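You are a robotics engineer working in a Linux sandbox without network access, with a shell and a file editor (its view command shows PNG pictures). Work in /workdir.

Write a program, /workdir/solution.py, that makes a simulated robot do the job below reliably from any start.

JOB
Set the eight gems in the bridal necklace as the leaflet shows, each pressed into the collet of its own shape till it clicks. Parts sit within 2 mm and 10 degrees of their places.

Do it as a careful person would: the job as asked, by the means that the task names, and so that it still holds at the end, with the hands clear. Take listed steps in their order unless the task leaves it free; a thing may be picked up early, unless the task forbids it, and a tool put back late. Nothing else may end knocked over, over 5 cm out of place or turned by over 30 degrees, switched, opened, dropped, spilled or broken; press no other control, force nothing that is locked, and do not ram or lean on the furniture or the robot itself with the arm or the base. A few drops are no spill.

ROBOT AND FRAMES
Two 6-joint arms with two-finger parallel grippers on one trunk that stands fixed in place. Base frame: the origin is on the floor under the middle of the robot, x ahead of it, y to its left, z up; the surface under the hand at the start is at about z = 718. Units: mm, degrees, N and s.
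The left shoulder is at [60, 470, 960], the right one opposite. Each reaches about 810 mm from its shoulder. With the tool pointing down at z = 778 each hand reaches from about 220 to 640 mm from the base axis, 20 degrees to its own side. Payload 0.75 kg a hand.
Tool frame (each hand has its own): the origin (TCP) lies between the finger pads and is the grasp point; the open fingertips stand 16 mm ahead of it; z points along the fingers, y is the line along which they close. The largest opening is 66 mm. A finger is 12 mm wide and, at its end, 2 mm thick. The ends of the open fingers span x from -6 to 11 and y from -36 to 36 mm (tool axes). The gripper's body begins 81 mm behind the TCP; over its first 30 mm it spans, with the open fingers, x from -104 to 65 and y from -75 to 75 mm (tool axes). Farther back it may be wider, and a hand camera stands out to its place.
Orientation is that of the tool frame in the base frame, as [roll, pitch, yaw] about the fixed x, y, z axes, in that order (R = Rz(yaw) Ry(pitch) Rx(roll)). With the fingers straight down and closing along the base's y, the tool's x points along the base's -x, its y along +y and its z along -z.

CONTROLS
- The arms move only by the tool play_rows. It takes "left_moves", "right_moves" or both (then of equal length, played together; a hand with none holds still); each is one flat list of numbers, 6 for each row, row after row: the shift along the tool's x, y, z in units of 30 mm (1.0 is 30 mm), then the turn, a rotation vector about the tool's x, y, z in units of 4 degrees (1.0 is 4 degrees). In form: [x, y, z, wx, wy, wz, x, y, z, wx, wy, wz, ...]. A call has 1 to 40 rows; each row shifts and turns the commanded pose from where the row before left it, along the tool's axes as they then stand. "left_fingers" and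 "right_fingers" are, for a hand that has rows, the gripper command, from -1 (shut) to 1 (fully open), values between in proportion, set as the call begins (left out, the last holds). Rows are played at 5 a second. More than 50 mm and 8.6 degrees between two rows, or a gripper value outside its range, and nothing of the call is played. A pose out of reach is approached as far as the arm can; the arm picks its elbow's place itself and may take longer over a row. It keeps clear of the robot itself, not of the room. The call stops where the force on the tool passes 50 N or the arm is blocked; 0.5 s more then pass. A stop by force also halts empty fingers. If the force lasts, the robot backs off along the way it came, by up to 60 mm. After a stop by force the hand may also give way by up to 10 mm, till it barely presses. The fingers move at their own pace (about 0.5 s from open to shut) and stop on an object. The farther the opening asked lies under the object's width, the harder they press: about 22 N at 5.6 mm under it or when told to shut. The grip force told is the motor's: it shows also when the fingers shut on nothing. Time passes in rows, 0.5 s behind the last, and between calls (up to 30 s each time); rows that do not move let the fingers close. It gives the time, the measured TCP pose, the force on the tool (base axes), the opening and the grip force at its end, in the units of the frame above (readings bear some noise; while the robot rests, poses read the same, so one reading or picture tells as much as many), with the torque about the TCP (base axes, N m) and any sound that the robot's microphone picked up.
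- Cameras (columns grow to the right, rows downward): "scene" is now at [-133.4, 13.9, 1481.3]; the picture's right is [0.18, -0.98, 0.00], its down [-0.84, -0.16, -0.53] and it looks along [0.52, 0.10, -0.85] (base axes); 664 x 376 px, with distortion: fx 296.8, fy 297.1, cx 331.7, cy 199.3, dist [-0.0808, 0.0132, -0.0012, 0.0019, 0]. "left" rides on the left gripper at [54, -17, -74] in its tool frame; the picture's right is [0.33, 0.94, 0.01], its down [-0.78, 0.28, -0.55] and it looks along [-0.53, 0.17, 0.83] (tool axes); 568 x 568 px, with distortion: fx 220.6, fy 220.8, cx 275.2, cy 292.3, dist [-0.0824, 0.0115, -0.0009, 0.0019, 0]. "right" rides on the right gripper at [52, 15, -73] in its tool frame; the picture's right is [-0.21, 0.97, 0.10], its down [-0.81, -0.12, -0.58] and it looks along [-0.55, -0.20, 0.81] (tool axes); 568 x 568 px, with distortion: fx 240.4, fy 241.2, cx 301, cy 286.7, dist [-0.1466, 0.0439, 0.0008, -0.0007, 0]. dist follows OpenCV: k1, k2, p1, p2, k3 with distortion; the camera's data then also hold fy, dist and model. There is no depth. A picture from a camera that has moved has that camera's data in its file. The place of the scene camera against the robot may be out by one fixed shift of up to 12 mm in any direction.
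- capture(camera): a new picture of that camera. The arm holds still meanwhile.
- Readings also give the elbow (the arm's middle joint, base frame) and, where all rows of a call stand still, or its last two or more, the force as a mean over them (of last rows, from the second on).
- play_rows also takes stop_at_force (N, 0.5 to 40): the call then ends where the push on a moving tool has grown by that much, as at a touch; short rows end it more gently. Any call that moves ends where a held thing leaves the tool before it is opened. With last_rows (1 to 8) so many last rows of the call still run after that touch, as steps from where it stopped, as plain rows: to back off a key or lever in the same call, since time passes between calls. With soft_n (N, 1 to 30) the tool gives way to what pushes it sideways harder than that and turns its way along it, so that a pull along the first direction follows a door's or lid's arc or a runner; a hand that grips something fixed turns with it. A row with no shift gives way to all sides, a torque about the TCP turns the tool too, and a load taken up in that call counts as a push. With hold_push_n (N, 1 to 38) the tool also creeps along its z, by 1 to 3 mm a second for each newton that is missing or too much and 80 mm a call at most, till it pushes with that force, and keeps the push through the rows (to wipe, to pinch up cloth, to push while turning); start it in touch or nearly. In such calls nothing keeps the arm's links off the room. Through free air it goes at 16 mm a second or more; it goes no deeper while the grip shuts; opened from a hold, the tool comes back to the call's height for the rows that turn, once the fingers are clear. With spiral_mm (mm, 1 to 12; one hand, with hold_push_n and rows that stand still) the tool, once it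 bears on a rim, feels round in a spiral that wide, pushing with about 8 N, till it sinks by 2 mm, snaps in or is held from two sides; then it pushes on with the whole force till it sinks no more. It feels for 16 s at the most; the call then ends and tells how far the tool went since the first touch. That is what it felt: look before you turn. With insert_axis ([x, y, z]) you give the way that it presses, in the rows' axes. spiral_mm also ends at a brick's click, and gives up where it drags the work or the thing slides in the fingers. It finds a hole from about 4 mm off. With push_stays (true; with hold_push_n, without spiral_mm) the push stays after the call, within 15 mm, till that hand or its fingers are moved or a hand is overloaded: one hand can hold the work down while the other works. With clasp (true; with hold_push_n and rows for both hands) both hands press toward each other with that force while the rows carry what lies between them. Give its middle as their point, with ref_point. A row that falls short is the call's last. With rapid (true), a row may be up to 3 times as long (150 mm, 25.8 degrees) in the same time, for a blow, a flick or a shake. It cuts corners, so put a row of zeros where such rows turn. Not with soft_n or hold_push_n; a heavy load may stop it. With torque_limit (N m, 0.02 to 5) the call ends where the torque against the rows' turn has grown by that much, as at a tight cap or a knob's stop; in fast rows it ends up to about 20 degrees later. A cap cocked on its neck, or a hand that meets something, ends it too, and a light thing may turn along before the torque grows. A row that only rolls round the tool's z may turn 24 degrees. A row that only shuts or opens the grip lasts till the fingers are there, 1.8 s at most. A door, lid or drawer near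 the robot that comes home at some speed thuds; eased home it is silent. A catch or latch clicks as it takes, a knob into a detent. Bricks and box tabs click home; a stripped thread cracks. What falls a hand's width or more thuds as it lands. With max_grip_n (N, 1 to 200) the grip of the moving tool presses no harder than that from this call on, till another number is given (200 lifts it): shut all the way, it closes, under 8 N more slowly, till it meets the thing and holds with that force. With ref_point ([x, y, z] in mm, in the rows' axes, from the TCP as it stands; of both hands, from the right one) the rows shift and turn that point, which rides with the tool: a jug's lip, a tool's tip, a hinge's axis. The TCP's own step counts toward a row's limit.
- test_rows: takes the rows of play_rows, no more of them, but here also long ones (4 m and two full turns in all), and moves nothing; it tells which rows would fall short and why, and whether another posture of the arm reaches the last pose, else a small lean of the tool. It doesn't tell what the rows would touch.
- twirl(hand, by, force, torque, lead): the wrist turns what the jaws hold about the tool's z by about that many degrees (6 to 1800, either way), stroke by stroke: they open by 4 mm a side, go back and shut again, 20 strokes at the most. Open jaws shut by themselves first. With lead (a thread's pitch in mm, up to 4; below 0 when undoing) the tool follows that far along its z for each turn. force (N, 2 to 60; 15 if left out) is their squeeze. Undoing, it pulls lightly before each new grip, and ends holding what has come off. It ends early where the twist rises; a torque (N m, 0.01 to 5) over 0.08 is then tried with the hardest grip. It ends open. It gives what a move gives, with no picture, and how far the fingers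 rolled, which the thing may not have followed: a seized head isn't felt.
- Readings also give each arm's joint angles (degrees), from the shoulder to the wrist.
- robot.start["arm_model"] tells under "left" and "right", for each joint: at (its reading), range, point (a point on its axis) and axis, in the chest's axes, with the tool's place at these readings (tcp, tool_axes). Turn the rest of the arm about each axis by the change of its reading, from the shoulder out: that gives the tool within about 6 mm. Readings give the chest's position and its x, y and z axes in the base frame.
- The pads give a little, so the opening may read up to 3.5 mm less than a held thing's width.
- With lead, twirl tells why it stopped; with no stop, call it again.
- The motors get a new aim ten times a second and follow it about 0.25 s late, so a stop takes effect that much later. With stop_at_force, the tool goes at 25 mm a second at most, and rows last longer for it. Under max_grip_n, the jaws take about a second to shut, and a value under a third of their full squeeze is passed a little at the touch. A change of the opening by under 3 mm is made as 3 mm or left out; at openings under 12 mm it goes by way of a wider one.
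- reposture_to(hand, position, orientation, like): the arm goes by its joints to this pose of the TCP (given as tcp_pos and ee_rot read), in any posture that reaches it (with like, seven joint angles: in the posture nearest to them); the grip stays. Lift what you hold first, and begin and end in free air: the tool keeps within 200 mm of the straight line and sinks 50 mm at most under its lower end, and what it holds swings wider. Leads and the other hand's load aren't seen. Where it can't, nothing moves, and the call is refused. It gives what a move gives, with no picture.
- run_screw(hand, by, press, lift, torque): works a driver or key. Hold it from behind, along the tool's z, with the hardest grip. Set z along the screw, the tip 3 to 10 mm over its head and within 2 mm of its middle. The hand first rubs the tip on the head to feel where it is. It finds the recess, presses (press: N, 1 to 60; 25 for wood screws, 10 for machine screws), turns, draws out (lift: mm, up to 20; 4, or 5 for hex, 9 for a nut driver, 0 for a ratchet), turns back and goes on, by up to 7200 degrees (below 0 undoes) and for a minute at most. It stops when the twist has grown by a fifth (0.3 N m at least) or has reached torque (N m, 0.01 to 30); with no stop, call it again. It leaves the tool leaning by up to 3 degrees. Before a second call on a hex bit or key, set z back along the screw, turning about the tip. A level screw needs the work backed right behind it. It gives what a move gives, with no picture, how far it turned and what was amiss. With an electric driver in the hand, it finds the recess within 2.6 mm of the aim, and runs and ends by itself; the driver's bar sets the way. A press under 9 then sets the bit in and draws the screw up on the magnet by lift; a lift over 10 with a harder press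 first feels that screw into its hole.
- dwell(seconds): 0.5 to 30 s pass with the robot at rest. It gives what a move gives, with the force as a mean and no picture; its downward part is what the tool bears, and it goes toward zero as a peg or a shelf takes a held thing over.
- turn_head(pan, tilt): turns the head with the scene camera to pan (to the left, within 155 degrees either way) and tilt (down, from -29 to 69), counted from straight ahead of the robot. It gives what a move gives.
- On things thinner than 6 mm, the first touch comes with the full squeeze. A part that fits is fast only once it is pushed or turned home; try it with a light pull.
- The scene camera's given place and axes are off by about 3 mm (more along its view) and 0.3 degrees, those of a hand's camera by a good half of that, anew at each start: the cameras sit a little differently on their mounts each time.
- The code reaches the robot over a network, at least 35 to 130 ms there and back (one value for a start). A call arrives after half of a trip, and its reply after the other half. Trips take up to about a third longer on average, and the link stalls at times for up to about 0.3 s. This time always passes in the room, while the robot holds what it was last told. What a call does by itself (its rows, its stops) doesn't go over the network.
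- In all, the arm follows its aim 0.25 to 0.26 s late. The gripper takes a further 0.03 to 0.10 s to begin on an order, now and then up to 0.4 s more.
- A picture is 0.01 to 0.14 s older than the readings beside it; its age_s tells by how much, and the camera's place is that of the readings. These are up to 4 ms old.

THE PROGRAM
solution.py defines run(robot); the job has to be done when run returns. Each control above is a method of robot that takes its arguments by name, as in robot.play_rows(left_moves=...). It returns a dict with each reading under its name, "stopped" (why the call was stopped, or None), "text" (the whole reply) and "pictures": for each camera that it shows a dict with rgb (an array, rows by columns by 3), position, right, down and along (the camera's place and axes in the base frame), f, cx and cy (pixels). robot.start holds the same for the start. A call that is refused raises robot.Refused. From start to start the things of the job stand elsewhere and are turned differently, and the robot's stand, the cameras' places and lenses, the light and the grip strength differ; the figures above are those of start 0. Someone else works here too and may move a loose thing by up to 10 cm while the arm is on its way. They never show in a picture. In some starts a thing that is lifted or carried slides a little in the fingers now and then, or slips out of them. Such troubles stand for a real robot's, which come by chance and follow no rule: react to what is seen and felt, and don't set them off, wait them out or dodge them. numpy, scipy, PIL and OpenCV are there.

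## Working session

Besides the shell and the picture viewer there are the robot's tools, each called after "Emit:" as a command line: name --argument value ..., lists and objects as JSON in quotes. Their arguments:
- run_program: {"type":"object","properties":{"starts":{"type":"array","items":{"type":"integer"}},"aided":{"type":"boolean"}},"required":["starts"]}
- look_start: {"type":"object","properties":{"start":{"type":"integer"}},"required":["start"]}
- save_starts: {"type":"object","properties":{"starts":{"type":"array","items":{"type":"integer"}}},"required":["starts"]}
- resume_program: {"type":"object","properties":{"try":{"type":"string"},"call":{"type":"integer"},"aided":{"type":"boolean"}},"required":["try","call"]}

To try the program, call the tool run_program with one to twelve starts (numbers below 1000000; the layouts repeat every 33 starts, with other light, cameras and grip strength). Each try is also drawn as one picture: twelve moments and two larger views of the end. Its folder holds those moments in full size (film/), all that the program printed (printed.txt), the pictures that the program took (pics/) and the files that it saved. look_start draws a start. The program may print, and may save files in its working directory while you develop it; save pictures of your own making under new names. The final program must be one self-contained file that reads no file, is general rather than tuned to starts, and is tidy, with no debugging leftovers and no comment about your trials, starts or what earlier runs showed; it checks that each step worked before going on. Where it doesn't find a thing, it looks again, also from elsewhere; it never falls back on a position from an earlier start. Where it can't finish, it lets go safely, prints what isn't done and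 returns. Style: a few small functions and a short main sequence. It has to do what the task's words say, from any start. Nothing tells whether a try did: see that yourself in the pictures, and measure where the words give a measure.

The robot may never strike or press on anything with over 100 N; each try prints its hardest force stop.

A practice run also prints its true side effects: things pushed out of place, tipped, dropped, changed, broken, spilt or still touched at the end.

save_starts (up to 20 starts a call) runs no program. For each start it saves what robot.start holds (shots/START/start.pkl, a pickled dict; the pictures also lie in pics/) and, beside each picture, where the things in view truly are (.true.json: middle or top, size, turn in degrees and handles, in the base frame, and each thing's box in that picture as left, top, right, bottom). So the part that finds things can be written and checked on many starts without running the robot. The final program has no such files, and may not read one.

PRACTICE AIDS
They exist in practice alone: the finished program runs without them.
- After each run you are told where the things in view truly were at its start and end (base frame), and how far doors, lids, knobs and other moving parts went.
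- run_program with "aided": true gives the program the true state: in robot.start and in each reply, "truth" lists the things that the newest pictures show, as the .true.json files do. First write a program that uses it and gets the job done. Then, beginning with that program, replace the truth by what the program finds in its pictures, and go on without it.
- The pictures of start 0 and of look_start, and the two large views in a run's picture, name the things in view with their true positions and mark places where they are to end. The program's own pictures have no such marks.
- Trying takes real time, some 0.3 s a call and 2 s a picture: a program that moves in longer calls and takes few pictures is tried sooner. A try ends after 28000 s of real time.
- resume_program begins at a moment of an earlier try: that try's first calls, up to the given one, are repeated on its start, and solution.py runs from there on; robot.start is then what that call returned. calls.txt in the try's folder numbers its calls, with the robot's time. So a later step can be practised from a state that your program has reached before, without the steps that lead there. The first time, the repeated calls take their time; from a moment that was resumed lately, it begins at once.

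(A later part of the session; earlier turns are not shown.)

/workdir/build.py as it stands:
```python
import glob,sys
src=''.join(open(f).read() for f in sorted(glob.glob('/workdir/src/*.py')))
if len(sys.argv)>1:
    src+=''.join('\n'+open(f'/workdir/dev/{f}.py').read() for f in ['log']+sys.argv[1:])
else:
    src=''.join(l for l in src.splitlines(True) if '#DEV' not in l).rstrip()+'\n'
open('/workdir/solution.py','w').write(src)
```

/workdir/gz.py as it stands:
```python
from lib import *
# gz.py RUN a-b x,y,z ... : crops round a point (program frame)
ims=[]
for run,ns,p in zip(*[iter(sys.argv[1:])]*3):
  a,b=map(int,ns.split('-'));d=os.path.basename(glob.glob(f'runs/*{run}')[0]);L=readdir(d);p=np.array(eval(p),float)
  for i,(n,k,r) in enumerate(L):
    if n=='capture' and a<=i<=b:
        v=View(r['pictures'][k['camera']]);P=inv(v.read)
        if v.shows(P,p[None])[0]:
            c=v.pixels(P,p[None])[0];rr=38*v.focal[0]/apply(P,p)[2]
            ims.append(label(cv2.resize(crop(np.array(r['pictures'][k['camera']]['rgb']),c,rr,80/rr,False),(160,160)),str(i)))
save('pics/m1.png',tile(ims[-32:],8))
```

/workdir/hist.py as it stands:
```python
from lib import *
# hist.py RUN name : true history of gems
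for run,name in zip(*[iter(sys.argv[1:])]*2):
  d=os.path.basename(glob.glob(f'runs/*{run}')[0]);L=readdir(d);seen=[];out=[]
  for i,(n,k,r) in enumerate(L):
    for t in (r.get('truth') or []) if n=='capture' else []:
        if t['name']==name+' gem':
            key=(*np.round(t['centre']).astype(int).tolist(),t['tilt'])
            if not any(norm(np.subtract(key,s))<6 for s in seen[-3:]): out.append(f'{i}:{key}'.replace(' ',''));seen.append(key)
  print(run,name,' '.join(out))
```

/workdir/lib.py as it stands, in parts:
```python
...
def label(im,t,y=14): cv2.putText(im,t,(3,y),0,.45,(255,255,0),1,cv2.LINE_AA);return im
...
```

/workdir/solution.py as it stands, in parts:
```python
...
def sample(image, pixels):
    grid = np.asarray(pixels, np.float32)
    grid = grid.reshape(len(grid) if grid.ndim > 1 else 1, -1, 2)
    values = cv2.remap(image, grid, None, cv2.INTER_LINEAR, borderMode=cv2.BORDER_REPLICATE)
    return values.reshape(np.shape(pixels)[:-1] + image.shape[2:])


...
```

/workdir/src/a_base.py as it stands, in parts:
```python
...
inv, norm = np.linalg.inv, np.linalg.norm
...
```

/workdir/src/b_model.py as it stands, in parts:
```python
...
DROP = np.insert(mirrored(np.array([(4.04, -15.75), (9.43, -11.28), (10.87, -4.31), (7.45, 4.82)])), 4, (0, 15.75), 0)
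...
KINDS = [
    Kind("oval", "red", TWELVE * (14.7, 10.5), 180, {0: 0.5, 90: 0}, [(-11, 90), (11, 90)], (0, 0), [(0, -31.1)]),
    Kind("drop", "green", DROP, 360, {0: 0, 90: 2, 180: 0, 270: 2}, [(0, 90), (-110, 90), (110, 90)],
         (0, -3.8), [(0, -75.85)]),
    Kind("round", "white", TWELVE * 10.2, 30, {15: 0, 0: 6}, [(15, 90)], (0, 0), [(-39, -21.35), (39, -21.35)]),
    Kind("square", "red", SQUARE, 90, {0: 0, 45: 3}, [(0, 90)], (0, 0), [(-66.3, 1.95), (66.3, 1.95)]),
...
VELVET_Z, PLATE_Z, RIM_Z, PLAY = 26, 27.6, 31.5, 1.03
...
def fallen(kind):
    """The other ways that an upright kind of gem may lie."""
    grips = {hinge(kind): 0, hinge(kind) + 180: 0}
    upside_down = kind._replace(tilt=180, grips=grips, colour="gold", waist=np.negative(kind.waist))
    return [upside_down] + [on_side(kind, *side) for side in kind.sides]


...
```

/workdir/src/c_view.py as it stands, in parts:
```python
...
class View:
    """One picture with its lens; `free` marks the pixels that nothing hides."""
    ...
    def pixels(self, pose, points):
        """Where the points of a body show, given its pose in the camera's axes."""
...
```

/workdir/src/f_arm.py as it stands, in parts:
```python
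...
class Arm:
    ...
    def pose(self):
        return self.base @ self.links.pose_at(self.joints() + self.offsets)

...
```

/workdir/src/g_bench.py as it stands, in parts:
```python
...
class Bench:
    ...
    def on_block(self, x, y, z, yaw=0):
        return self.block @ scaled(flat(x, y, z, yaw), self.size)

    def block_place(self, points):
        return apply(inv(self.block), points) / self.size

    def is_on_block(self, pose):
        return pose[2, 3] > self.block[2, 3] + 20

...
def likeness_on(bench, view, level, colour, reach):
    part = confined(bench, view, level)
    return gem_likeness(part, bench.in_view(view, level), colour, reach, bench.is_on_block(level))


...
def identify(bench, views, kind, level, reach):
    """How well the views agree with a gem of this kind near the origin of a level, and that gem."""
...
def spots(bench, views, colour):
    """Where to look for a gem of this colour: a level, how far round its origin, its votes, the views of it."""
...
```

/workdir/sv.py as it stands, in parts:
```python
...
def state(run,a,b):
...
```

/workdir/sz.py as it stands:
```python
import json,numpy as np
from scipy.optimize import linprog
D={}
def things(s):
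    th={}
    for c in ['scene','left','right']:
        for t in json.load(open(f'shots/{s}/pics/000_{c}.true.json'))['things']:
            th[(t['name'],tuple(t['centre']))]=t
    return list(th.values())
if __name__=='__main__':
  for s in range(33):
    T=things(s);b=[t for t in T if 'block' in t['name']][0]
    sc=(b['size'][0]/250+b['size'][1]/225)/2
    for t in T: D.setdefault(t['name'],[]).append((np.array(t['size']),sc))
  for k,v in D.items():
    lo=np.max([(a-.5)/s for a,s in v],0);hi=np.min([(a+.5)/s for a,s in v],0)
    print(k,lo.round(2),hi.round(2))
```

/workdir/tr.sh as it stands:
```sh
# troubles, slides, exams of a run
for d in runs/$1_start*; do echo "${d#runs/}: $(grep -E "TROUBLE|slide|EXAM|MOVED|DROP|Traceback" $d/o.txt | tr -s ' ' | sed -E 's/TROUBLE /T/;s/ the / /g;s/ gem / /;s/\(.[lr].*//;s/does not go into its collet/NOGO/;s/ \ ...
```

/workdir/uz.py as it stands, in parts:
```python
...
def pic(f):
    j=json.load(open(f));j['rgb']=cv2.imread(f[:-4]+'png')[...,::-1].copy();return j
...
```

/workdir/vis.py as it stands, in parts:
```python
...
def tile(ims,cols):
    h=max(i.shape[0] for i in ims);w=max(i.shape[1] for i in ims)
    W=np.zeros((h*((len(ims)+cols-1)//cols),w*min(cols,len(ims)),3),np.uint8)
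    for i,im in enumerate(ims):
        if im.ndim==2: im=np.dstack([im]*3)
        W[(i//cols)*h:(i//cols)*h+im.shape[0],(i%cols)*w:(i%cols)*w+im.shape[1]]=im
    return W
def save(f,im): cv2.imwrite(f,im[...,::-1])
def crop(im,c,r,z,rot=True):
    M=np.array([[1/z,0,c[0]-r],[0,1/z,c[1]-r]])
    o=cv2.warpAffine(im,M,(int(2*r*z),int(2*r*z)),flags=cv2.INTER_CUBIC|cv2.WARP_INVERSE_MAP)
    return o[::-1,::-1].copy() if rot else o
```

```bash
cd /workdir; ./tr.sh 038; cut -c1-150 o1.txt | grep -E "inf|:[0-9][0-9]"
```

```text
038_start400: DROP 62 ov;T62 dropped;EXAM 68 oval 180 0.05;T68 oval is not what lies there;EXAM 93 oval 180 0.61;EXAM 116 oval 180 0.94;EXAM 142 oval 90 0.68;EXAM 172 oval 0 0.95;DROP 218 dr;T218 dropped;EXAM 224 drop 90 0.15;T224 drop is not what lies there;EXAM 248 drop 180 0.71;EXAM 276 drop 90 0.48;EXAM 316 drop 90 0.71;EXAM 342 drop 0 0.92;DROP 390 ro;T390 dropped;EXAM 396 round 180 0.22;T396 round is not what lies there; BLOCK MOVED 413 [445.37 47.62 727.12] -79;EXAM 451 round 0 0.94; slide 14.3 10.9 ;EXAM 464 round 0 0.98;DROP 480 ro [(18, 53, 14, 35)];T480 dropped; BLOCK MOVED 483 [462.39 53.48 727.12] -80;EXAM 488 round 0 0.72;T558 square was not between fingers;DROP 593 sq [(180, -10, 0, 28)];T593 dropped;EXAM 599 square 180 0.16;T599 square is not what lies there;EXAM 623 square 180 0.78;EXAM 654 square 90 0.79;EXAM 681 square 0 0.92;DROP 728 sq [(90, -41, -44, 34)];T728 dropped;EXAM 736 square 90 0.14;T736 square is not what lies there;EXAM 814 square 0 0.43;T814 square is not what lies there;EXAM 892 square 0 0.38;T892 square is not what lies there;EXAM 970 square 0 0.46;T970 square is not what lies there;EXAM 1048 square 0 0.45;T1048 square is not what lies there;EXAM 1126 square 0 0.41;T1126 square is not what lies there;EXAM 1204 square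 0 0.47;T1204 square is not what lies there;EXAM 1281 square 0 0.4;T1281 square is not what lies there;
038_start401: T52 oval is not where it was;EXAM 58 oval 0 0.46;T58 oval is not what lies there;DROP 91 ov [(7, -23, -53, 25)];T91 dropped;EXAM 98 oval 0 0.5;T98 oval is not what lies there;EXAM 140 oval 0 0.81;T149 oval was not between fingers;EXAM 191 oval 0 0.85;DROP 237 dr;T237 dropped;EXAM 243 drop 90 0.1;T243 drop is not what lies there;EXAM 284 drop 90 0.66;T295 drop was not between fingers;EXAM 337 drop 90 0.56;EXAM 364 drop 0 0.74;DROP 408 ro [(0, 50, 33, 23)];T408 dropped;EXAM 414 round 0 0.38;T414 round is not what lies there;EXAM 456 round 0 0.91;DROP 498 ro;T498 dropped;EXAM 504 round 90 0.04;T504 round is not what lies there;EXAM 528 round 180 0.89;EXAM 550 round 90 0.78;EXAM 576 round 0 0.91;DROP 620 sq;T620 dropped;EXAM 626 square 90 0.1;T626 square is not what lies there;EXAM 651 square 180 0.7;EXAM 678 square 90 0.78;EXAM 704 square 90 0.82;EXAM 728 square 0 0.95;DROP 768 sq [(180, -65, 1, 25)];T768 dropped;EXAM 776 square 180 0.55;EXAM 804 square 180 0.87;EXAM 829 square 90 0.73;T832 square is not where it was;EXAM 838 square 90 0.79;T843 square is not where it was;EXAM 849 square 90 0.73;T854 square is not where it was;EXAM 860 square 90 0.77;T863 square is not where it was;EXAM 869 square 90 0.79;EXAM 892 square 90 0.8;EXAM 916 square 0 0.96;DROP 963 sm;T963 dropped;EXAM 969 small round 136 0.11;T969 small round is not what lies there;EXAM 1027 small round 90 0.54;T1035 a pose is out of right arm's reach;EXAM 1043 small round 90 0.36;DROP 1063 sm;T1063 dropped;EXAM 1069 small round 136 0.1;T1069 small round is not what lies there;
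038_start402: DROP 61 ov [(180, 110, 38, 34)];T61 dropped;EXAM 67 oval 90 0.14;T67 oval is not what lies there;EXAM 109 oval 180 0.79;EXAM 142 oval 90 0.69;EXAM 176 oval 90 0.65;EXAM 206 oval 0 0.91;DROP 262 dr [(82, 5, -21, 56)];T262 dropped;EXAM 268 drop 90 0.09;T268 drop is not what lies there;EXAM 292 drop 0 0.83;T353 round is not where it was;EXAM 359 round 0 0.42;T359 round is not what lies there;DROP 396 ro;T396 dropped;EXAM 404 round 0 0.27;T404 round is not what lies there;DROP 476 ro [(90, 25, -80, 37)];T476 dropped;EXAM 484 round 0 0.41;T484 round is not what lies there;EXAM 526 round 90 0.66;EXAM 552 round 0 0.91;DROP 609 sq [(180, 71, -29, 34)];T609 dropped;EXAM 615 square 0 0.28;T615 square is not what lies there;EXAM 639 square 180 0.74;EXAM 668 square 90 0.81;EXAM 695 square 90 0.81;EXAM 724 square 0 0.84;DROP 788 sq [(152, -14, -45, 36)];T788 dropped;EXAM 794 square 180 0.53;EXAM 827 square 180 0.89;EXAM 857 square 90 0.78;EXAM 884 square 90 0.81;EXAM 917 square 0 0.91;T966 small round was not between fingers; BLOCK MOVED 968 [459.05 39.15 711.96] -85;DROP 1004 sm;T1004 dropped;EXAM 1010 small round 90 0.2;T1010 small round is not what lies there; slide inf inf None;T1078 small round lies where no hand can take it; BLOCK MOVED 1086 [452.83 51.95 711.96] -84; slide inf inf None;T1113 small round lies where no hand can take it; slide inf inf None;T1167 small round lies where no hand can take it; slide inf inf None;T1239 small round lies where no hand can take it;EXAM 1314 small round 0 0.0;T1314 small round is not what lies there;
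038_start403: DROP 61 ov [(90, 81, -40, 30)];T61 dropped;EXAM 68 oval 90 0.09;T68 oval is not what lies there;EXAM 111 oval 90 0.74;EXAM 137 oval 0 0.89;DROP 185 dr [(169, 77, -22, 28)];T185 dropped;EXAM 191 drop 0 0.0;T191 drop is not what lies there;EXAM 216 drop 180 0.67;EXAM 243 drop 180 0.9;EXAM 270 drop 90 0.54;EXAM 296 drop 0 0.95;DROP 346 ro [(90, -34, -55, 30)];T346 dropped;EXAM 353 round 0 0.0;T353 round is not what lies there;EXAM 431 round 90 0.45;EXAM 464 round 90 0.81;EXAM 491 round 0 0.93;DROP 533 ro [(0, 39, -22, 28)];T533 dropped;EXAM 539 round 90 0.3;T539 round is not what lies there;T599 round did not click;EXAM 606 round 180 0.84;EXAM 629 round 180 0.92;EXAM 653 round 90 0.86;EXAM 679 round 0 0.91;DROP 726 sq;T726 dropped;EXAM 734 square 0 0.46;T734 square is not what lies there;EXAM 759 square 0 0.94;DROP 804 sq;T804 dropped;EXAM 810 square 90 0.08;T810 square is not what lies there;EXAM 833 square 180 1.0;EXAM 857 square 90 0.83;T872 square was not between fingers; BLOCK MOVED 875 [513.48 -31.77 734.25] -81;EXAM 896 square 180 0.83; slide inf 3.2 ;EXAM 913 square 180 0.75;EXAM 944 square 90 0.88;EXAM 974 square 90 0.79;EXAM 1004 square 0 0.99;DROP 1048 sm;T1048 dropped;EXAM 1054 small round 90 0.4;T1054 small round lies where no hand can take it;
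3 11s ovL38:13>ovR drL-21:11>drR10 roR roR sqR-7 sqL-21 smR-7 smL20
4 10s ovL10 drL10 roL roL-42:35 sqR20 sqL-14 smR28
8 18s ovR28 drL-28:13>drR28 roR28 roR34:7 sqR20:5 sqL41:13 smL38:7
10 20s ovL28 drL10:5>drR10 roR-7 roR20 sqL20 sqL-50:inf>smR28 smR10:6>smL20
12 9s ovL10 drR roL-21 roR sqR-14 sqR-28:10 smL-7 smR
13 14s ovL28 drL10 roR10 roR28 sqR sqL28:5 smR28 smR:12>smL-28:9
14 15s ovL20 drL-50:inf>roR20 roR-33:11 sqR sqL10 smR10 smL10
17 20s ovL-7 drR10 roL-7 roL34:7 sqR-14 sqL41:25 smR28 smR-7:6>smL10
18 46s ovR28 drL10 roR28 roR28:7>roL10 sqR20:6 smL10 smL:11>smR34:7
26 23s ovR-21:6 drL20:6 roL28 roL34:6 sqR-7 sqL-28:7 smR10 smR:13>smL38:10
31 34s ovL28 drR28:11>drR10 roL20 roR10 sqL-21 sqL:5>sqR10 smR-7 smR28:6
32 26s ovR-7 drL-14:11>drR20:7 roR roR sqR-7 sqL20:6>sqR-7 smL10 smL20:8>smR20
```

```bash
cd /workdir; export OMP_NUM_THREADS=1; diff -r src old/src_038 && echo same; grep -c "^DROP" runs/038_*/o.txt; sed 's/^if __name__.*/for k in KINDS:\n    if is_round(k): k.grips[0]=1\n&/' t24.py > t73.py; (timeout 500 python t73.py 4 13 14 > o2.txt 2>&1 &) ; timeout 500 python t73.py 18 26 32; sleep 5; cat o2.txt
```

```text
same
runs/038_start400/o.txt:6
runs/038_start401/o.txt:8
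runs/038_start402/o.txt:7
runs/038_start403/o.txt:7
18 18s ovR28 drL10 roR28 roR28:7>roL10 sqR20:6 smL10 smL:11>smR28:7
26 18s ovR-21:6 drL20:6 roL28 roL34:6 sqR-7 sqL-28:7 smR10 smR:13>smL38:10
32 20s ovR-7 drL-14:11>drR20:7 roR roR sqR-7 sqL20:6>sqR-7 smL10 smL20:8>smR20
4 11s ovL10 drL10 roL roL-42:25 sqR20 sqL-14 smR28
13 14s ovL28 drL10 roR10 roR28 sqR sqL28:5 smR28 smR:12>smL34:8
14 11s ovL20 drL-50:inf>roR20 roR34:10 sqR sqL10 smR10 smL10
```

```bash
cd /workdir; export OMP_NUM_THREADS=1; for s in 401 402 403; do python hist.py 038_start$s "small round" | cut -c1-700; done; python hist.py 038_start400 square | rev | cut -c1-260 | rev; for d in runs/03[0137]_*; do grep -c "held" <(grep TROUBLE $d/o.txt); done | tr '\n' ' '
```

```text
038_start401 small round 3:(322,-276,732,0) 3:(254,30,732,0) 974:(615,-232,733,90) 1001:(427,-136,785,0) 1004:(429,-134,770,0) 1008:(429,-135,761,9) 1012:(430,-135,760,0) 1023:(615,-232,733,90)
038_start402 small round 3:(411,297,719,0) 3:(599,133,719,0) 968:(618,161,719,0) 1008:(638,2,720,90) 1010:(411,297,719,0) 1061:(488,127,770,1) 1063:(491,126,759,0) 1067:(489,125,748,0) 1080:(487,136,747,0) 1080:(638,2,720,90)
038_start403 small round 3:(400,-387,734,0) 3:(482,219,734,0) 1141:(560,-114,780,1) 1143:(559,-104,773,0) 1148:(560,-104,763,0)
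0 0 0 0 0 0 0 0 0 0 0 0 0 0 0 0 1 0 0 1 0 0 0 0 2 0 0 0 0 bash: rev: command not found
bash: rev: command not found
Exception ignored on flushing sys.stdout:
BrokenPipeError: [Errno 32] Broken pipe
```

```bash
cd /workdir; export OMP_NUM_THREADS=1; python hist.py 038_start400 square | tail -c 200; sed -n '/DROP 728/,/TROUBLE 892/p' runs/038_start400/o.txt | grep -E "MAP|EXAM|gem square" | tr -s ' ' | cut -c1-110 | head -40; python gz.py 038_start400 729-736 413,86,765; cp pics/m1.png pics/m2.png; python gz.py 038_start400 809-814 413,86,765; python - <<'E'
import cv2,numpy as np
a,b=cv2.imread('/workdir/pics/m2.png'),cv2.imread('/workdir/pics/m1.png');cv2.imwrite('/workdir/pics/m1.png',np.hstack([a,b]))
E
```

```text
50:(498,-225,729,0) 666:(383,98,789,3) 668:(374,100,764,3) 673:(375,99,757,3) 677:(498,-225,729,0) 692:(454,118,782,1) 694:(452,120,769,0) 702:(451,119,758,0) 706:(498,-225,729,0) 728:(413,86,760,90)
EXAM 736 square 90 0.14 [0.02 0. ]
 MAP 753 [('sm', 0, 535, -139), ('sm', 0, 602, 108)]
 MAP 771 [('sm', 0, 535, -139), ('sm', 0, 602, 108)]
 MAP 789 [('sm', 0, 535, -139), ('sm', 0, 600, 107)]
 gem square 0 [530. 118. 753.] [ 0.05 1.86 0.47 18. ]
 gem square 0 [543. 4. 753.] [ 0.04 2.17 0.43 20. ]
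 gem square 0 [556. 64. 753.] [ 0.02 1.12 0.41 17. ]
 gem square 0 [530. 118. 753.] [ 0.05 1.86 0.47 18. ]
 gem square 0 [543. 4. 753.] [ 0.04 2.17 0.43 20. ]
 gem square 0 [556. 64. 753.] [ 0.02 1.12 0.41 17. ]
 gem square 90 [551. -3. 753.] [ 0.02 2.17 0.31 20. ]
 gem square 90 [544. 110. 753.] [ 0.01 1.86 0.29 18. ]
 gem square 90 [554. 57. 753.] [ 0.01 1.12 0.31 17. ]
 MAP 807 [('sm', 0, 535, -139), ('sm', 0, 602, 108), ('sq', 0, 530, 118)]
EXAM 814 square 0 0.43 [0.41 0.43]
 MAP 831 [('sm', 0, 535, -139), ('sm', 0, 602, 108)]
 MAP 849 [('sm', 0, 534, -139), ('sm', 0, 602, 108)]
 MAP 867 [('sm', 0, 534, -139), ('sm', 0, 600, 107)]
 gem square 0 [559. 3. 753.] [ 0.06 2.36 0.46 20. ]
 gem square 0 [541. 105. 753.] [ 0.05 1.79 0.47 17. ]
 gem square 0 [563. 58. 753.] [ 0.02 1.13 0.43 18. ]
 gem square 0 [559. 3. 753.] [ 0.06 2.36 0.46 20. ]
 gem square 0 [541. 105. 753.] [ 0.05 1.79 0.47 17. ]
 gem square 0 [563. 58. 753.] [ 0.02 1.13 0.43 18. ]
 gem square 90 [546. 106. 753.] [ 0.01 1.79 0.32 17. ]
 gem square 90 [540. 12. 753.] [ 0.01 2.36 0.27 20. ]
 MAP 885 [('sm', 0, 534, -139), ('sm', 0, 602, 108), ('sq', 0, 559, 3)]
EXAM 892 square 0 0.38 [0.38 0.3 ]
```

View /workdir/pics/m1.png

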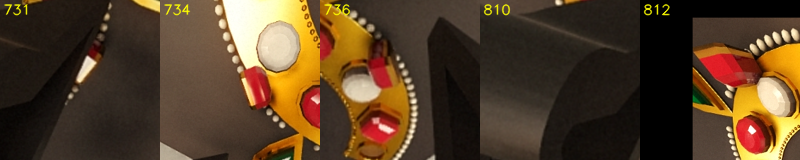

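```bash
cd /workdir; export OMP_NUM_THREADS=1; cat sv.py; grep MAP runs/033_start3017/o.txt | cut -c1-12 | tr '\n' ' '; python hist.py 033_start3017 round | tail -c 100
```

```text
from lib import *
import lib
class Fake:
    def __init__(s,st): s.start=st
def loadall(p):
    f=open(p,'rb');o=[]
    while True:
        try: o.append(pickle.load(f))
        except EOFError: return o
def state(run,a,b):
    d=os.path.basename(glob.glob(f'runs/*{run}')[0]);L=readdir(d);B=Bench(Fake(L[0][2]));o=open(f'runs/{d}/o.txt').read()
    x=[float(v) for v in re.search(r'block \[(.*?)\]',o)[1].split()];B.block=flat(*x);B.size=np.mean([float(v) for v in re.findall(r'size \w+ \S+ (\S+)',o)])
    last=None
    for l in o.splitlines():
        if ' plan ' in l: last=eval(l[l.index('('):].replace('np.float64',''))
        if l.startswith('SET') and int(l.split()[-2])<a: B.filled.append(last[:2])
    V=[]
    for n,g,res,hb,free,white in loadall(f'runs/{d}/looks.pkl'):
        if a<=n<=b:
            v=View(L[n][2]['pictures'][L[n][1]['camera']]);v.rgb/=white;w=view_at(L,n);v.free=w.free;v.n=n;v.has_block=hb;v.place=B.block@inv(scaled(res,B.size));V.append(v)
    T={(t['name'][:-4],*t['centre'][:3],t['tilt']) for n,k,r in L[a:b+1] for t in r.get('truth',[]) if 'gem' in t['name']}
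    return B,V,T
if __name__=='__main__':
  lib.note=lambda *a:None
  for arg in sys.argv[1:]:
    run,r=arg.split(':');B,V,T=state(run,*map(int,r.split('-')));t=time.time()
    ks=[k for k in KINDS if B.open_seats(k)];found=list(gems_in(B,V,ks));kn=[g for g in likeliest(B,found,.3) if not g.in_doubt];ks=[k for k in ks if sum(g.kind is k for g in kn)<len(B.open_seats(k))];print([k.name for k in ks]);found+=gems_in(B,V,sum(map(fallen,ks),[]),[g for g in likeliest(B,found,.3) if not g.in_doubt]);print(arg,len(V),f'{time.time()-t:.0f}s')
    for t in T:
        if any(apart(g.pose,flat(*t[1:3]))<12 for g in B.set_gems()): continue
        near=sorted([e for e in found if apart(e[1].pose,flat(*t[1:3]))<22],key=lambda e:-e[0])
        if t[4]>5 or t[3]>B.block[2,3]+15 or not near or near[0][0]<.5: print('  true',t,[(g.kind.name[:2],g.kind.tilt,round(s,2),np.round(g.info[:3],2)) for s,g in near[:2]])
    print('  false',[(g.kind.name[:2],g.kind.tilt,B.block_place(g.pose[:3,3]).round(),round(s,2)) for s,g in sorted(found,key=lambda e:-e[0]) if s>.05 and all(apart(g.pose,flat(*t[1:3]))>22 for t in T)][:4])
  MAP 46 [('   MAP 302 [(   MAP 320 [(   MAP 338 [(   MAP 356 [(  267:(428,-8,769,1) 269:(426,-5,758,0) 269:(434,-86,748,0) 274:(427,-3,749,0) 279:(414,-67,752,119)
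```

```bash
cd /workdir; export OMP_NUM_THREADS=1; cat > t74.py <<'E'
from sv import *
lib.note=lambda *a:None
S=[s for k in KINDS for s in k.seats]
for run,a,b,filled,k,p in (('038_start400',737,753,S[:5],KINDS[3],(-41,-44)),('033_start3017',285,302,[S[0],S[1],S[3]],KINDS[2],(24,-47)),('038_start403',354,372,S[:2],KINDS[2],(-34,-55))):
    B,V,T=state(run,a,b);B.filled=filled;print(run,len(V),sum(v.has_block for v in V))
    print(' spots',[(B.block_place(l[:3,3])[:2].round().tolist(),round(float(v),2),len(s)) for l,_,v,s in spots(B,V,k.colour) if B.is_on_block(l)])
    G=[likeness_on(B,v,B.on_block(0,0,VELVET_Z),k.colour,120) for v in V];c=(p[1]+120)//2,(p[0]+120)//2
    print(' at gem',[(int(v[c]),round(float(ndimage.maximum_filter(s,7)[c]),2)) for s,v in G])
    for kk in [k]+fallen(k):
        ag,g=identify(B,[v for v in V if v.has_block],kk,B.on_block(*p,VELVET_Z),10);print('  ',kk.tilt,round(ag,2),B.block_place(g.pose[:3,3]).round())
    B,V,T=state(run,a-9,a-1);B.filled=filled;V=V[-3:]
    for kk in [k]+fallen(k):
        ag,g=identify(B,V,kk,B.on_block(*p,VELVET_Z),24);print('   exam',kk.tilt,round(ag,2),B.block_place(g.pose[:3,3]).round())
E
python t74.py
```

```text
038_start400 8 6
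 spots [([66.0, 74.0], 0.58, 5), ([-32.0, -48.0], 0.57, 3), ([-54.0, 82.0], 0.54, 5), ([-14.0, 94.0], 0.19, 4)]
 at gem [(0, 0.0), (0, 0.0), (1, 0.69), (0, 0.01), (0, 0.0), (0, 0.0), (0, 0.75), (0, 0.62)]
   0 0.12 [-43. -44.  29.]
   180 0.0 [-38. -34.  29.]
   90 0.04 [-39. -42.  29.]
   exam 0 0.17 [-46. -38.  29.]
   exam 180 0.0 [-56. -24.  29.]
   exam 90 0.2 [-36. -45.  29.]
033_start3017 8 5
 spots []
 at gem [(0, 0.0), (0, 0.0), (1, 0.07), (0, 0.18), (0, 0.04), (0, 0.0), (0, 0.12), (0, 0.01)]
   0 0.06 [ 35. -51.  26.]
   180 0.02 [ 24. -41.  29.]
   90 0.07 [ 18. -51.  29.]
   exam 0 0.12 [ 19. -61.  26.]
   exam 180 0.0 [ 36. -31.  29.]
   exam 90 0.05 [ 25. -63.  26.]
038_start403 8 6
 spots [([-30.0, -54.0], 1.27, 4)]
 at gem [(0, 0.24), (0, 0.0), (1, 0.62), (1, 0.71), (0, 0.0), (0, 0.0), (1, 0.57), (1, 0.66)]
   0 0.13 [-33. -52.  26.]
   180 0.4 [-32. -54.  26.]
   90 0.29 [-31. -54.  26.]
   exam 0 0.2 [-34. -54.  26.]
   exam 180 0.0 [-21. -41.  29.]
   exam 90 0.49 [-32. -53.  26.]
```

```bash
cd /workdir; python build.py; awk 'length>120{print FILENAME": "FNR": "length}' solution.py; grep -nE "note\(|shot\(|keep\(|DEV|truth|pickle|open\(" solution.py; python - <<'E'
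import ast,re,random
s=open('/workdir/solution.py').read();t=ast.parse(s)
names=[n.name for n in ast.walk(t) if isinstance(n,(ast.FunctionDef,ast.ClassDef))]+[x.id for n in t.body if isinstance(n,ast.Assign) for tt in n.targets for x in ast.walk(tt) if isinstance(x,ast.Name)]
print('unused',[n for n in names if len(re.findall(r'\b'+n+r'\b',s))<2],len(s.splitlines()))
r=random.SystemRandom();S=[33*r.randrange(400,30000)+l for l in r.sample(range(33),33)];print(S[:12],S[12:24],S[24:]);print([x%33 for x in S])
E
```

```text
unused [] 1569
[379361, 685053, 17487, 660462, 972824, 762904, 865341, 167911, 964375, 980747, 550690, 131592] [98760, 677700, 243888, 765924, 962408, 361120, 504536, 881405, 738695, 768572, 805147, 734974] [858476, 901697, 936848, 951676, 779761, 45351, 190207, 627652, 240738]
[26, 6, 30, 0, 17, 10, 15, 7, 16, 20, 19, 21, 24, 12, 18, 27, 29, 1, 32, 8, 23, 2, 13, 31, 14, 5, 11, 22, 4, 9, 28, 25, 3]
```

Emit:
run_program --starts '[379361,685053,17487,660462,972824,762904,865341,167911,964375,980747,550690,131592]'

```text
start 379361: the program ran to its end; ended at 809 s after 434 calls; force stops 0; side effects: none; picture: runs/039_start379361/film.png
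truly, at the start (base frame, mm): drop gem middle [550.0, 157.0, 721.0], turned -131.0 degrees; round gem middle [426.0, 105.0, 721.0], turned 90.0 degrees; round gem middle [640.0, 247.0, 721.0], turned 0.0 degrees; square gem middle [333.0, -266.0, 721.0], turned 83.0 degrees; square gem middle [509.0, 181.0, 721.0], turned -148.0 degrees; small round gem middle [484.0, -262.0, 721.0], turned -83.0 degrees; small round gem middle [411.0, -257.0, 721.0], turned 60.0 degrees; necklace setting block middle [518.0, -27.0, 731.0], turned -122.0 degrees
truly, at the end (base frame, mm): oval gem middle [503.0, -11.0, 751.0], turned -124.0 degrees; drop gem middle [463.0, 15.0, 751.0], turned -122.0 degrees; round gem middle [534.0, 19.0, 751.0], turned 119.0 degrees; round gem middle [490.0, -51.0, 751.0], turned -34.0 degrees; square gem middle [571.0, 30.0, 751.0], turned 58.0 degrees; square gem middle [495.0, -89.0, 751.0], turned 147.0 degrees; small round gem middle [513.0, -118.0, 751.0], turned -121.0 degrees; small round gem middle [605.0, 25.0, 751.0], turned 87.0 degrees
All eight gems are set.

start 685053: the program ran to its end; ended at 697 s after 356 calls; force stops 0; side effects: none; picture: runs/039_start685053/film.png
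truly, at the start (base frame, mm): oval gem middle [486.0, -128.0, 719.0], turned -82.0 degrees; round gem middle [556.0, -225.0, 719.0], turned 37.0 degrees; round gem middle [521.0, -180.0, 719.0], turned 99.0 degrees; square gem middle [462.0, -177.0, 719.0], turned -147.0 degrees; square gem middle [546.0, 221.0, 719.0], turned 117.0 degrees; small round gem middle [411.0, 297.0, 719.0], turned 159.0 degrees; small round gem middle [599.0, 133.0, 719.0], turned 167.0 degrees; necklace setting block middle [459.0, 43.0, 728.0], turned -90.0 degrees; leaflet middle [753.0, 149.0, 855.0], turned -92.0 degrees; scrap tray middle [524.0, 484.0, 726.0], turned -140.0 degrees
truly, at the end (base frame, mm): oval gem middle [433.0, 47.0, 747.0], turned -91.0 degrees; drop gem middle [388.0, 47.0, 747.0], turned -90.0 degrees; round gem middle [442.0, 86.0, 747.0], turned -31.0 degrees; round gem middle [442.0, 9.0, 747.0], turned 124.0 degrees; square gem middle [466.0, -19.0, 747.0], turned -180.0 degrees; square gem middle [466.0, 114.0, 747.0], turned -1.0 degrees; small round gem middle [496.0, -33.0, 747.0], turned -1.0 degrees; scrap tray middle [524.0, 484.0, 726.0], turned -140.0 degrees
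All eight gems are set.

start 17487: the program ran to its end; ended at 595 s after 339 calls; force stops 0; side effects: none; picture: runs/039_start17487/film.png
truly, at the start (base frame, mm): oval gem middle [387.0, -347.0, 717.0], turned 177.0 degrees; drop gem middle [511.0, 92.0, 717.0], turned 144.0 degrees; round gem middle [261.0, 276.0, 717.0], turned -70.0 degrees; round gem middle [305.0, -158.0, 717.0], turned 27.0 degrees; square gem middle [434.0, -145.0, 717.0], turned -49.0 degrees; square gem middle [426.0, 181.0, 717.0], turned 86.0 degrees; small round gem middle [465.0, -194.0, 717.0], turned -134.0 degrees; small round gem middle [235.0, 39.0, 717.0], turned 89.0 degrees; necklace setting block middle [370.0, 17.0, 727.0], turned -90.0 degrees; leaflet middle [695.0, 3.0, 836.0], turned -108.0 degrees
truly, at the end (base frame, mm): oval gem middle [337.0, 16.0, 746.0], turned -93.0 degrees; drop gem middle [292.0, 16.0, 746.0], turned -90.0 degrees; round gem middle [347.0, 56.0, 746.0], turned -121.0 degrees; round gem middle [347.0, -24.0, 746.0], turned 90.0 degrees; square gem middle [371.0, -52.0, 746.0], turned 90.0 degrees; square gem middle [371.0, 84.0, 746.0], turned -1.0 degrees; small round gem middle [402.0, -66.0, 746.0], turned 61.0 degrees; small round gem middle [401.0, 99.0, 746.0], turned 176.0 degrees; scrap tray middle [491.0, 538.0, 726.0], turned -96.0 degrees; necklace setting block middle [369.0, 16.0, 727.0], turned -90.0 degrees; knurled dome nut middle [370.0, 757.0, 778.0], turned -90.0 degrees
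All eight gems are set.

start 660462: the program ran to its end; ended at 616 s after 340 calls; force stops 0; side effects: none; picture: runs/039_start660462/film.png
truly, at the start (base frame, mm): oval gem middle [507.0, 188.0, 724.0], turned 64.0 degrees; drop gem middle [440.0, -264.0, 724.0], turned 7.0 degrees; round gem middle [440.0, 281.0, 724.0], turned -122.0 degrees; round gem middle [580.0, 188.0, 724.0], turned 172.0 degrees; square gem middle [513.0, -144.0, 724.0], turned -154.0 degrees; square gem middle [590.0, 116.0, 724.0], turned 71.0 degrees; small round gem middle [381.0, -196.0, 724.0], turned -145.0 degrees; small round gem middle [264.0, -181.0, 724.0], turned -171.0 degrees; necklace setting block middle [427.0, 39.0, 733.0], turned -93.0 degrees; scrap tray middle [494.0, 484.0, 733.0], turned -43.0 degrees
truly, at the end (base frame, mm): oval gem middle [397.0, 38.0, 751.0], turned -92.0 degrees; drop gem middle [354.0, 40.0, 751.0], turned -93.0 degrees; round gem middle [405.0, 0.0, 751.0], turned 148.0 degrees; round gem middle [409.0, 75.0, 751.0], turned 28.0 degrees; square gem middle [426.0, -28.0, 751.0], turned 175.0 degrees; square gem middle [432.0, 100.0, 751.0], turned -3.0 degrees; small round gem middle [455.0, -43.0, 751.0], turned -125.0 degrees; small round gem middle [462.0, 113.0, 751.0], turned 152.0 degrees; scrap tray middle [494.0, 484.0, 733.0], turned -43.0 degrees; necklace setting block middle [427.0, 36.0, 733.0], turned -93.0 degrees
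All eight gems are set.

start 972824: the program ran to its end; ended at 604 s after 320 calls; force stops 0; side effects: none; picture: runs/039_start972824/film.png
truly, at the start (base frame, mm): oval gem middle [320.0, 179.0, 719.0], turned -119.0 degrees; drop gem middle [436.0, -329.0, 719.0], turned 4.0 degrees; round gem middle [306.0, 270.0, 719.0], turned 159.0 degrees; round gem middle [197.0, 163.0, 719.0], turned -126.0 degrees; square gem middle [399.0, -296.0, 719.0], turned -97.0 degrees; square gem middle [189.0, 292.0, 719.0], turned 152.0 degrees; small round gem middle [594.0, -132.0, 719.0], turned 119.0 degrees; small round gem middle [491.0, -211.0, 719.0], turned -152.0 degrees; necklace setting block middle [423.0, 25.0, 729.0], turned -57.0 degrees; leaflet middle [755.0, 131.0, 836.0], turned -56.0 degrees; scrap tray middle [243.0, 492.0, 728.0], turned -100.0 degrees
truly, at the end (base frame, mm): oval gem middle [403.0, 9.0, 747.0], turned -55.0 degrees; drop gem middle [367.0, -16.0, 747.0], turned -57.0 degrees; round gem middle [390.0, 45.0, 747.0], turned 34.0 degrees; round gem middle [432.0, -18.0, 747.0], turned 32.0 degrees; square gem middle [465.0, -27.0, 747.0], turned 34.0 degrees; square gem middle [394.0, 80.0, 747.0], turned -146.0 degrees; small round gem middle [410.0, 108.0, 747.0], turned -60.0 degrees; small round gem middle [497.0, -22.0, 747.0], turned -84.0 degrees; scrap tray middle [243.0, 492.0, 728.0], turned -100.0 degrees
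All eight gems are set.

start 762904: the program ran to its end; ended at 760 s after 396 calls; force stops 0; side effects: none; picture: runs/039_start762904/film.png
truly, at the start (base frame, mm): oval gem middle [476.0, 176.0, 728.0], turned -148.0 degrees; drop gem middle [536.0, 184.0, 728.0], turned 180.0 degrees; round gem middle [376.0, -198.0, 728.0], turned -11.0 degrees; round gem middle [434.0, -335.0, 728.0], turned 81.0 degrees; square gem middle [331.0, 94.0, 728.0], turned 33.0 degrees; square gem middle [661.0, -95.0, 728.0], turned -178.0 degrees; small round gem middle [659.0, -211.0, 728.0], turned 54.0 degrees; small round gem middle [522.0, -249.0, 728.0], turned 17.0 degrees; necklace setting block middle [496.0, -46.0, 738.0], turned -78.0 degrees
truly, at the end (base frame, mm): oval gem middle [469.0, -48.0, 758.0], turned 100.0 degrees; drop gem middle [423.0, -58.0, 758.0], turned -78.0 degrees; round gem middle [471.0, -5.0, 758.0], turned 43.0 degrees; round gem middle [488.0, -86.0, 758.0], turned 70.0 degrees; square gem middle [489.0, 29.0, 758.0], turned -78.0 degrees; small round gem middle [516.0, 50.0, 758.0], turned -103.0 degrees; scrap tray middle [425.0, 465.0, 734.0], turned -64.0 degrees; stained dial middle [344.0, 678.0, 760.0], turned -78.0 degrees; onyx clock case middle [337.0, 677.0, 755.0], turned -78.0 degrees
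All eight gems are set.

start 865341: the program ran to its end; ended at 620 s after 362 calls; force stops 0; side effects: none; picture: runs/039_start865341/film.png
truly, at the start (base frame, mm): oval gem middle [300.0, -86.0, 728.0], turned -43.0 degrees; drop gem middle [396.0, -160.0, 728.0], turned -122.0 degrees; round gem middle [585.0, 51.0, 728.0], turned -6.0 degrees; round gem middle [256.0, -25.0, 728.0], turned -143.0 degrees; square gem middle [239.0, -229.0, 728.0], turned 52.0 degrees; square gem middle [562.0, 269.0, 728.0], turned 134.0 degrees; small round gem middle [345.0, 272.0, 728.0], turned -143.0 degrees; small round gem middle [610.0, 143.0, 728.0], turned 126.0 degrees; necklace setting block middle [438.0, 91.0, 738.0], turned -104.0 degrees
truly, at the end (base frame, mm): oval gem middle [406.0, 99.0, 756.0], turned 77.0 degrees; drop gem middle [363.0, 110.0, 756.0], turned -105.0 degrees; round gem middle [425.0, 134.0, 756.0], turned -136.0 degrees; round gem middle [406.0, 59.0, 756.0], turned -105.0 degrees; square gem middle [454.0, 155.0, 756.0], turned 76.0 degrees; square gem middle [421.0, 27.0, 756.0], turned 166.0 degrees; small round gem middle [487.0, 161.0, 756.0], turned 166.0 degrees; small round gem middle [446.0, 6.0, 756.0], turned 164.0 degrees; necklace setting block middle [436.0, 92.0, 738.0], turned -105.0 degrees
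All eight gems are set.

start 167911: the program ran to its end; ended at 635 s after 365 calls; force stops 0; side effects: none; picture: runs/039_start167911/film.png
truly, at the start (base frame, mm): oval gem middle [370.0, 212.0, 734.0], turned -157.0 degrees; drop gem middle [634.0, -397.0, 734.0], turned -122.0 degrees; round gem middle [390.0, -317.0, 734.0], turned -72.0 degrees; round gem middle [566.0, -275.0, 734.0], turned 124.0 degrees; square gem middle [512.0, 162.0, 734.0], turned 102.0 degrees; square gem middle [438.0, 224.0, 734.0], turned -150.0 degrees; small round gem middle [400.0, -387.0, 734.0], turned 92.0 degrees; small round gem middle [482.0, 219.0, 734.0], turned -73.0 degrees; necklace setting block middle [492.0, -53.0, 743.0], turned -82.0 degrees; scrap tray middle [485.0, 379.0, 742.0], turned -113.0 degrees; leaflet middle [741.0, 66.0, 859.0], turned -80.0 degrees
truly, at the end (base frame, mm): oval gem middle [462.0, -58.0, 762.0], turned -82.0 degrees; drop gem middle [417.0, -64.0, 762.0], turned -83.0 degrees; round gem middle [466.0, -17.0, 762.0], turned -172.0 degrees; round gem middle [477.0, -95.0, 762.0], turned 39.0 degrees; square gem middle [485.0, 13.0, 762.0], turned 8.0 degrees; square gem middle [504.0, -119.0, 762.0], turned 99.0 degrees; small round gem middle [536.0, -129.0, 762.0], turned -113.0 degrees; small round gem middle [513.0, 32.0, 762.0], turned -51.0 degrees; scrap tray middle [485.0, 379.0, 742.0], turned -113.0 degrees; stained dial middle [437.0, 631.0, 764.0], turned -140.0 degrees; onyx clock case middle [433.0, 635.0, 759.0], turned -140.0 degrees
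All eight gems are set.

start 964375: the program ran to its end; ended at 563 s after 331 calls; force stops 0; side effects: none; picture: runs/039_start964375/film.png
truly, at the start (base frame, mm): oval gem middle [296.0, 217.0, 730.0], turned -101.0 degrees; drop gem middle [476.0, -262.0, 730.0], turned 134.0 degrees; round gem middle [609.0, 90.0, 730.0], turned 10.0 degrees; round gem middle [580.0, -325.0, 730.0], turned 107.0 degrees; square gem middle [510.0, 195.0, 730.0], turned -141.0 degrees; square gem middle [630.0, -119.0, 730.0], turned -153.0 degrees; small round gem middle [329.0, -80.0, 730.0], turned 75.0 degrees; small round gem middle [361.0, 154.0, 730.0], turned -115.0 degrees; scrap tray middle [512.0, 433.0, 737.0], turned -119.0 degrees; necklace setting block middle [474.0, -68.0, 740.0], turned -95.0 degrees
truly, at the end (base frame, mm): oval gem middle [447.0, -66.0, 760.0], turned 85.0 degrees; drop gem middle [400.0, -62.0, 760.0], turned -95.0 degrees; round gem middle [461.0, -25.0, 760.0], turned 52.0 degrees; round gem middle [454.0, -108.0, 760.0], turned -64.0 degrees; square gem middle [489.0, 1.0, 760.0], turned 85.0 degrees; square gem middle [476.0, -139.0, 760.0], turned -96.0 degrees; small round gem middle [507.0, -157.0, 760.0], turned -68.0 degrees; small round gem middle [522.0, 14.0, 760.0], turned -63.0 degrees; scrap tray middle [512.0, 433.0, 737.0], turned -119.0 degrees; knurled dome nut middle [343.0, 675.0, 788.0], turned -25.0 degrees; knurled ring nut middle [343.0, 675.0, 760.0], turned -25.0 degrees; stained dial middle [343.0, 675.0, 761.0], turned -25.0 degrees; onyx clock case middle [340.0, 669.0, 755.0], turned -25.0 degrees; necklace setting block middle [480.0, -69.0, 740.0], turned -95.0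 degrees
All eight gems are set.

start 980747: the program ran to its end; ended at 549 s after 320 calls; force stops 0; side effects: none; picture: runs/039_start980747/film.png
truly, at the start (base frame, mm): oval gem middle [340.0, -262.0, 731.0], turned -48.0 degrees; drop gem middle [457.0, 98.0, 731.0], turned -57.0 degrees; round gem middle [489.0, 244.0, 731.0], turned -180.0 degrees; round gem middle [398.0, 112.0, 731.0], turned -9.0 degrees; square gem middle [411.0, -241.0, 731.0], turned 39.0 degrees; small round gem middle [600.0, -327.0, 731.0], turned 148.0 degrees; small round gem middle [505.0, -193.0, 731.0], turned 49.0 degrees; necklace setting block middle [395.0, -43.0, 740.0], turned -98.0 degrees; leaflet middle [745.0, -108.0, 850.0], turned -93.0 degrees
truly, at the end (base frame, mm): oval gem middle [366.0, -39.0, 758.0], turned -98.0 degrees; drop gem middle [325.0, -32.0, 758.0], turned -99.0 degrees; round gem middle [381.0, -4.0, 758.0], turned 111.0 degrees; round gem middle [370.0, -76.0, 758.0], turned 22.0 degrees; square gem middle [388.0, -105.0, 758.0], turned -98.0 degrees; square gem middle [406.0, 18.0, 758.0], turned 171.0 degrees; small round gem middle [436.0, 27.0, 758.0], turned 170.0 degrees; small round gem middle [413.0, -122.0, 758.0], turned 175.0 degrees; scrap tray middle [547.0, 394.0, 739.0], turned -76.0 degrees; necklace setting block middle [395.0, -43.0, 740.0], turned -99.0 degrees
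All eight gems are set.

start 550690: the program ran to its end; ended at 610 s after 349 calls; force stops 0; side effects: none; picture: runs/039_start550690/film.png
truly, at the start (base frame, mm): oval gem middle [269.0, -404.0, 729.0], turned -168.0 degrees; drop gem middle [521.0, 23.0, 729.0], turned -92.0 degrees; round gem middle [442.0, 91.0, 729.0], turned 144.0 degrees; round gem middle [370.0, 44.0, 729.0], turned 124.0 degrees; square gem middle [549.0, 120.0, 729.0], turned -3.0 degrees; square gem middle [502.0, -308.0, 729.0], turned -110.0 degrees; small round gem middle [425.0, -344.0, 729.0], turned 54.0 degrees; leaflet middle [718.0, -275.0, 848.0], turned -100.0 degrees; necklace setting block middle [426.0, -130.0, 739.0], turned -100.0 degrees
truly, at the end (base frame, mm): oval gem middle [393.0, -124.0, 758.0], turned -101.0 degrees; drop gem middle [348.0, -115.0, 758.0], turned -101.0 degrees; round gem middle [411.0, -86.0, 758.0], turned 50.0 degrees; round gem middle [396.0, -165.0, 758.0], turned 140.0 degrees; square gem middle [415.0, -197.0, 758.0], turned -101.0 degrees; square gem middle [440.0, -63.0, 758.0], turned -10.0 degrees; small round gem middle [473.0, -54.0, 758.0], turned 49.0 degrees; small round gem middle [442.0, -217.0, 758.0], turned 143.0 degrees; necklace setting block middle [425.0, -130.0, 739.0], turned -100.0 degrees
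All eight gems are set.

start 131592: the program ran to its end; ended at 703 s after 393 calls; force stops 0; side effects: none; picture: runs/039_start131592/film.png
truly, at the start (base frame, mm): oval gem middle [274.0, 194.0, 719.0], turned 14.0 degrees; drop gem middle [477.0, 289.0, 719.0], turned -13.0 degrees; round gem middle [556.0, 82.0, 719.0], turned 49.0 degrees; round gem middle [348.0, -66.0, 719.0], turned 33.0 degrees; square gem middle [353.0, -129.0, 719.0], turned -123.0 degrees; square gem middle [438.0, 369.0, 719.0], turned -7.0 degrees; small round gem middle [221.0, -63.0, 719.0], turned -28.0 degrees; necklace setting block middle [396.0, 73.0, 728.0], turned -103.0 degrees; leaflet middle [723.0, 28.0, 848.0], turned -92.0 degrees; scrap tray middle [589.0, 461.0, 728.0], turned -109.0 degrees
truly, at the end (base frame, mm): oval gem middle [363.0, 82.0, 745.0], turned -104.0 degrees; drop gem middle [322.0, 92.0, 745.0], turned -103.0 degrees; round gem middle [380.0, 115.0, 745.0], turned -44.0 degrees; round gem middle [363.0, 44.0, 745.0], turned -13.0 degrees; square gem middle [378.0, 14.0, 745.0], turned -14.0 degrees; square gem middle [408.0, 135.0, 745.0], turned -102.0 degrees; small round gem middle [402.0, -5.0, 745.0], turned -134.0 degrees; small round gem middle [438.0, 141.0, 745.0], turned 46.0 degrees; necklace setting block middle [391.0, 75.0, 728.0], turned -104.0 degrees; scrap tray middle [589.0, 461.0, 728.0], turned -109.0 degrees
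All eight gems are set.
```

```bash
cd /workdir; cp -r src old/src_039; cp solution.py old/solution_039.py; tail -5 runs/039_start685053/calls.txt | cut -c1-200; for d in runs/039*; do echo -n "${d#runs/039_start}: snap $(grep -c snap $d/calls.txt) stopped $(grep -ci 'stopped' $d/calls.txt); "; done; echo; cat uz.py; for s in 685053 762904; do ls runs/039_start$s/pics | grep png | sort -n | tail -4 | tr '\n' ' '; done
```

```text
352 688.4 s play_rows
353 689.4 s play_rows
354 690.6 s play_rows
355 692.0 s play_rows
356 696.9 s play_rows
131592: snap 0 stopped 0; 167911: snap 0 stopped 0; 17487: snap 0 stopped 0; 379361: snap 0 stopped 0; 550690: snap 0 stopped 0; 660462: snap 0 stopped 0; 685053: snap 0 stopped 0; 762904: snap 0 stopped 0; 865341: snap 0 stopped 0; 964375: snap 0 stopped 0; 972824: snap 0 stopped 0; 980747: snap 0 stopped 0; 
from lib import *
# uz.py RUN a-b x,y,z : pictures of an unaided try, a point marked
def pic(f):
    j=json.load(open(f));j['rgb']=cv2.imread(f[:-4]+'png')[...,::-1].copy();return j
if __name__=='__main__':
  ims=[]
  for run,ns,p in zip(*[iter(sys.argv[1:])]*3):
    a,b=map(int,ns.split('-'));p=np.array(eval(p),float)
    for f in sorted(glob.glob(f'runs/*{run}/pics/*.json')):
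        n=int(os.path.basename(f).split('_')[0])
        if a<=n<=b and 'true' not in f:
            j=pic(f);v=View(j);P=inv(v.read)
            if v.shows(P,p[None])[0]:
                c=v.pixels(P,p[None])[0];im=cv2.circle(j['rgb'],tuple(int(x) for x in c),25,(0,255,255),2)[::-1,::-1]
                ims.append(label(cv2.resize(im,(250,250),interpolation=cv2.INTER_AREA),str(n)))
  print(len(ims));save('pics/m1.png',tile(ims[-10:],5))
380_right.png 383_right.png 389_right.png 394_right.png 413_left.png 415_left.png 423_left.png 427_left.png 
```

```bash
cd /workdir; cat > endcheck.py <<'E'
import cv2,numpy as np,glob,sys,re
from uz import *
ims=[]
for run,p in zip(sys.argv[1::2],sys.argv[2::2]):
    d=glob.glob(f'runs/*{run}')[0];p=np.array(eval(p),float);k=0
    for f in sorted([f for f in glob.glob(d+'/pics/*.json') if 'true' not in f],key=lambda f:-int(os.path.basename(f).split('_')[0]))[:14:4]:
        j=pic(f);v=View(j);P=inv(v.read);c=v.pixels(P,p[None])[0]
        ims.append(label(crop(j['rgb'],np.clip(c,140,428),140,1,False)[::-1,::-1].copy(),run+' '+os.path.basename(f)[:3]))
save('pics/m1.png',tile(ims,4))
E
python endcheck.py 685053 490,110,755 762904 520,-50,765
```

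```text
(no output)
```

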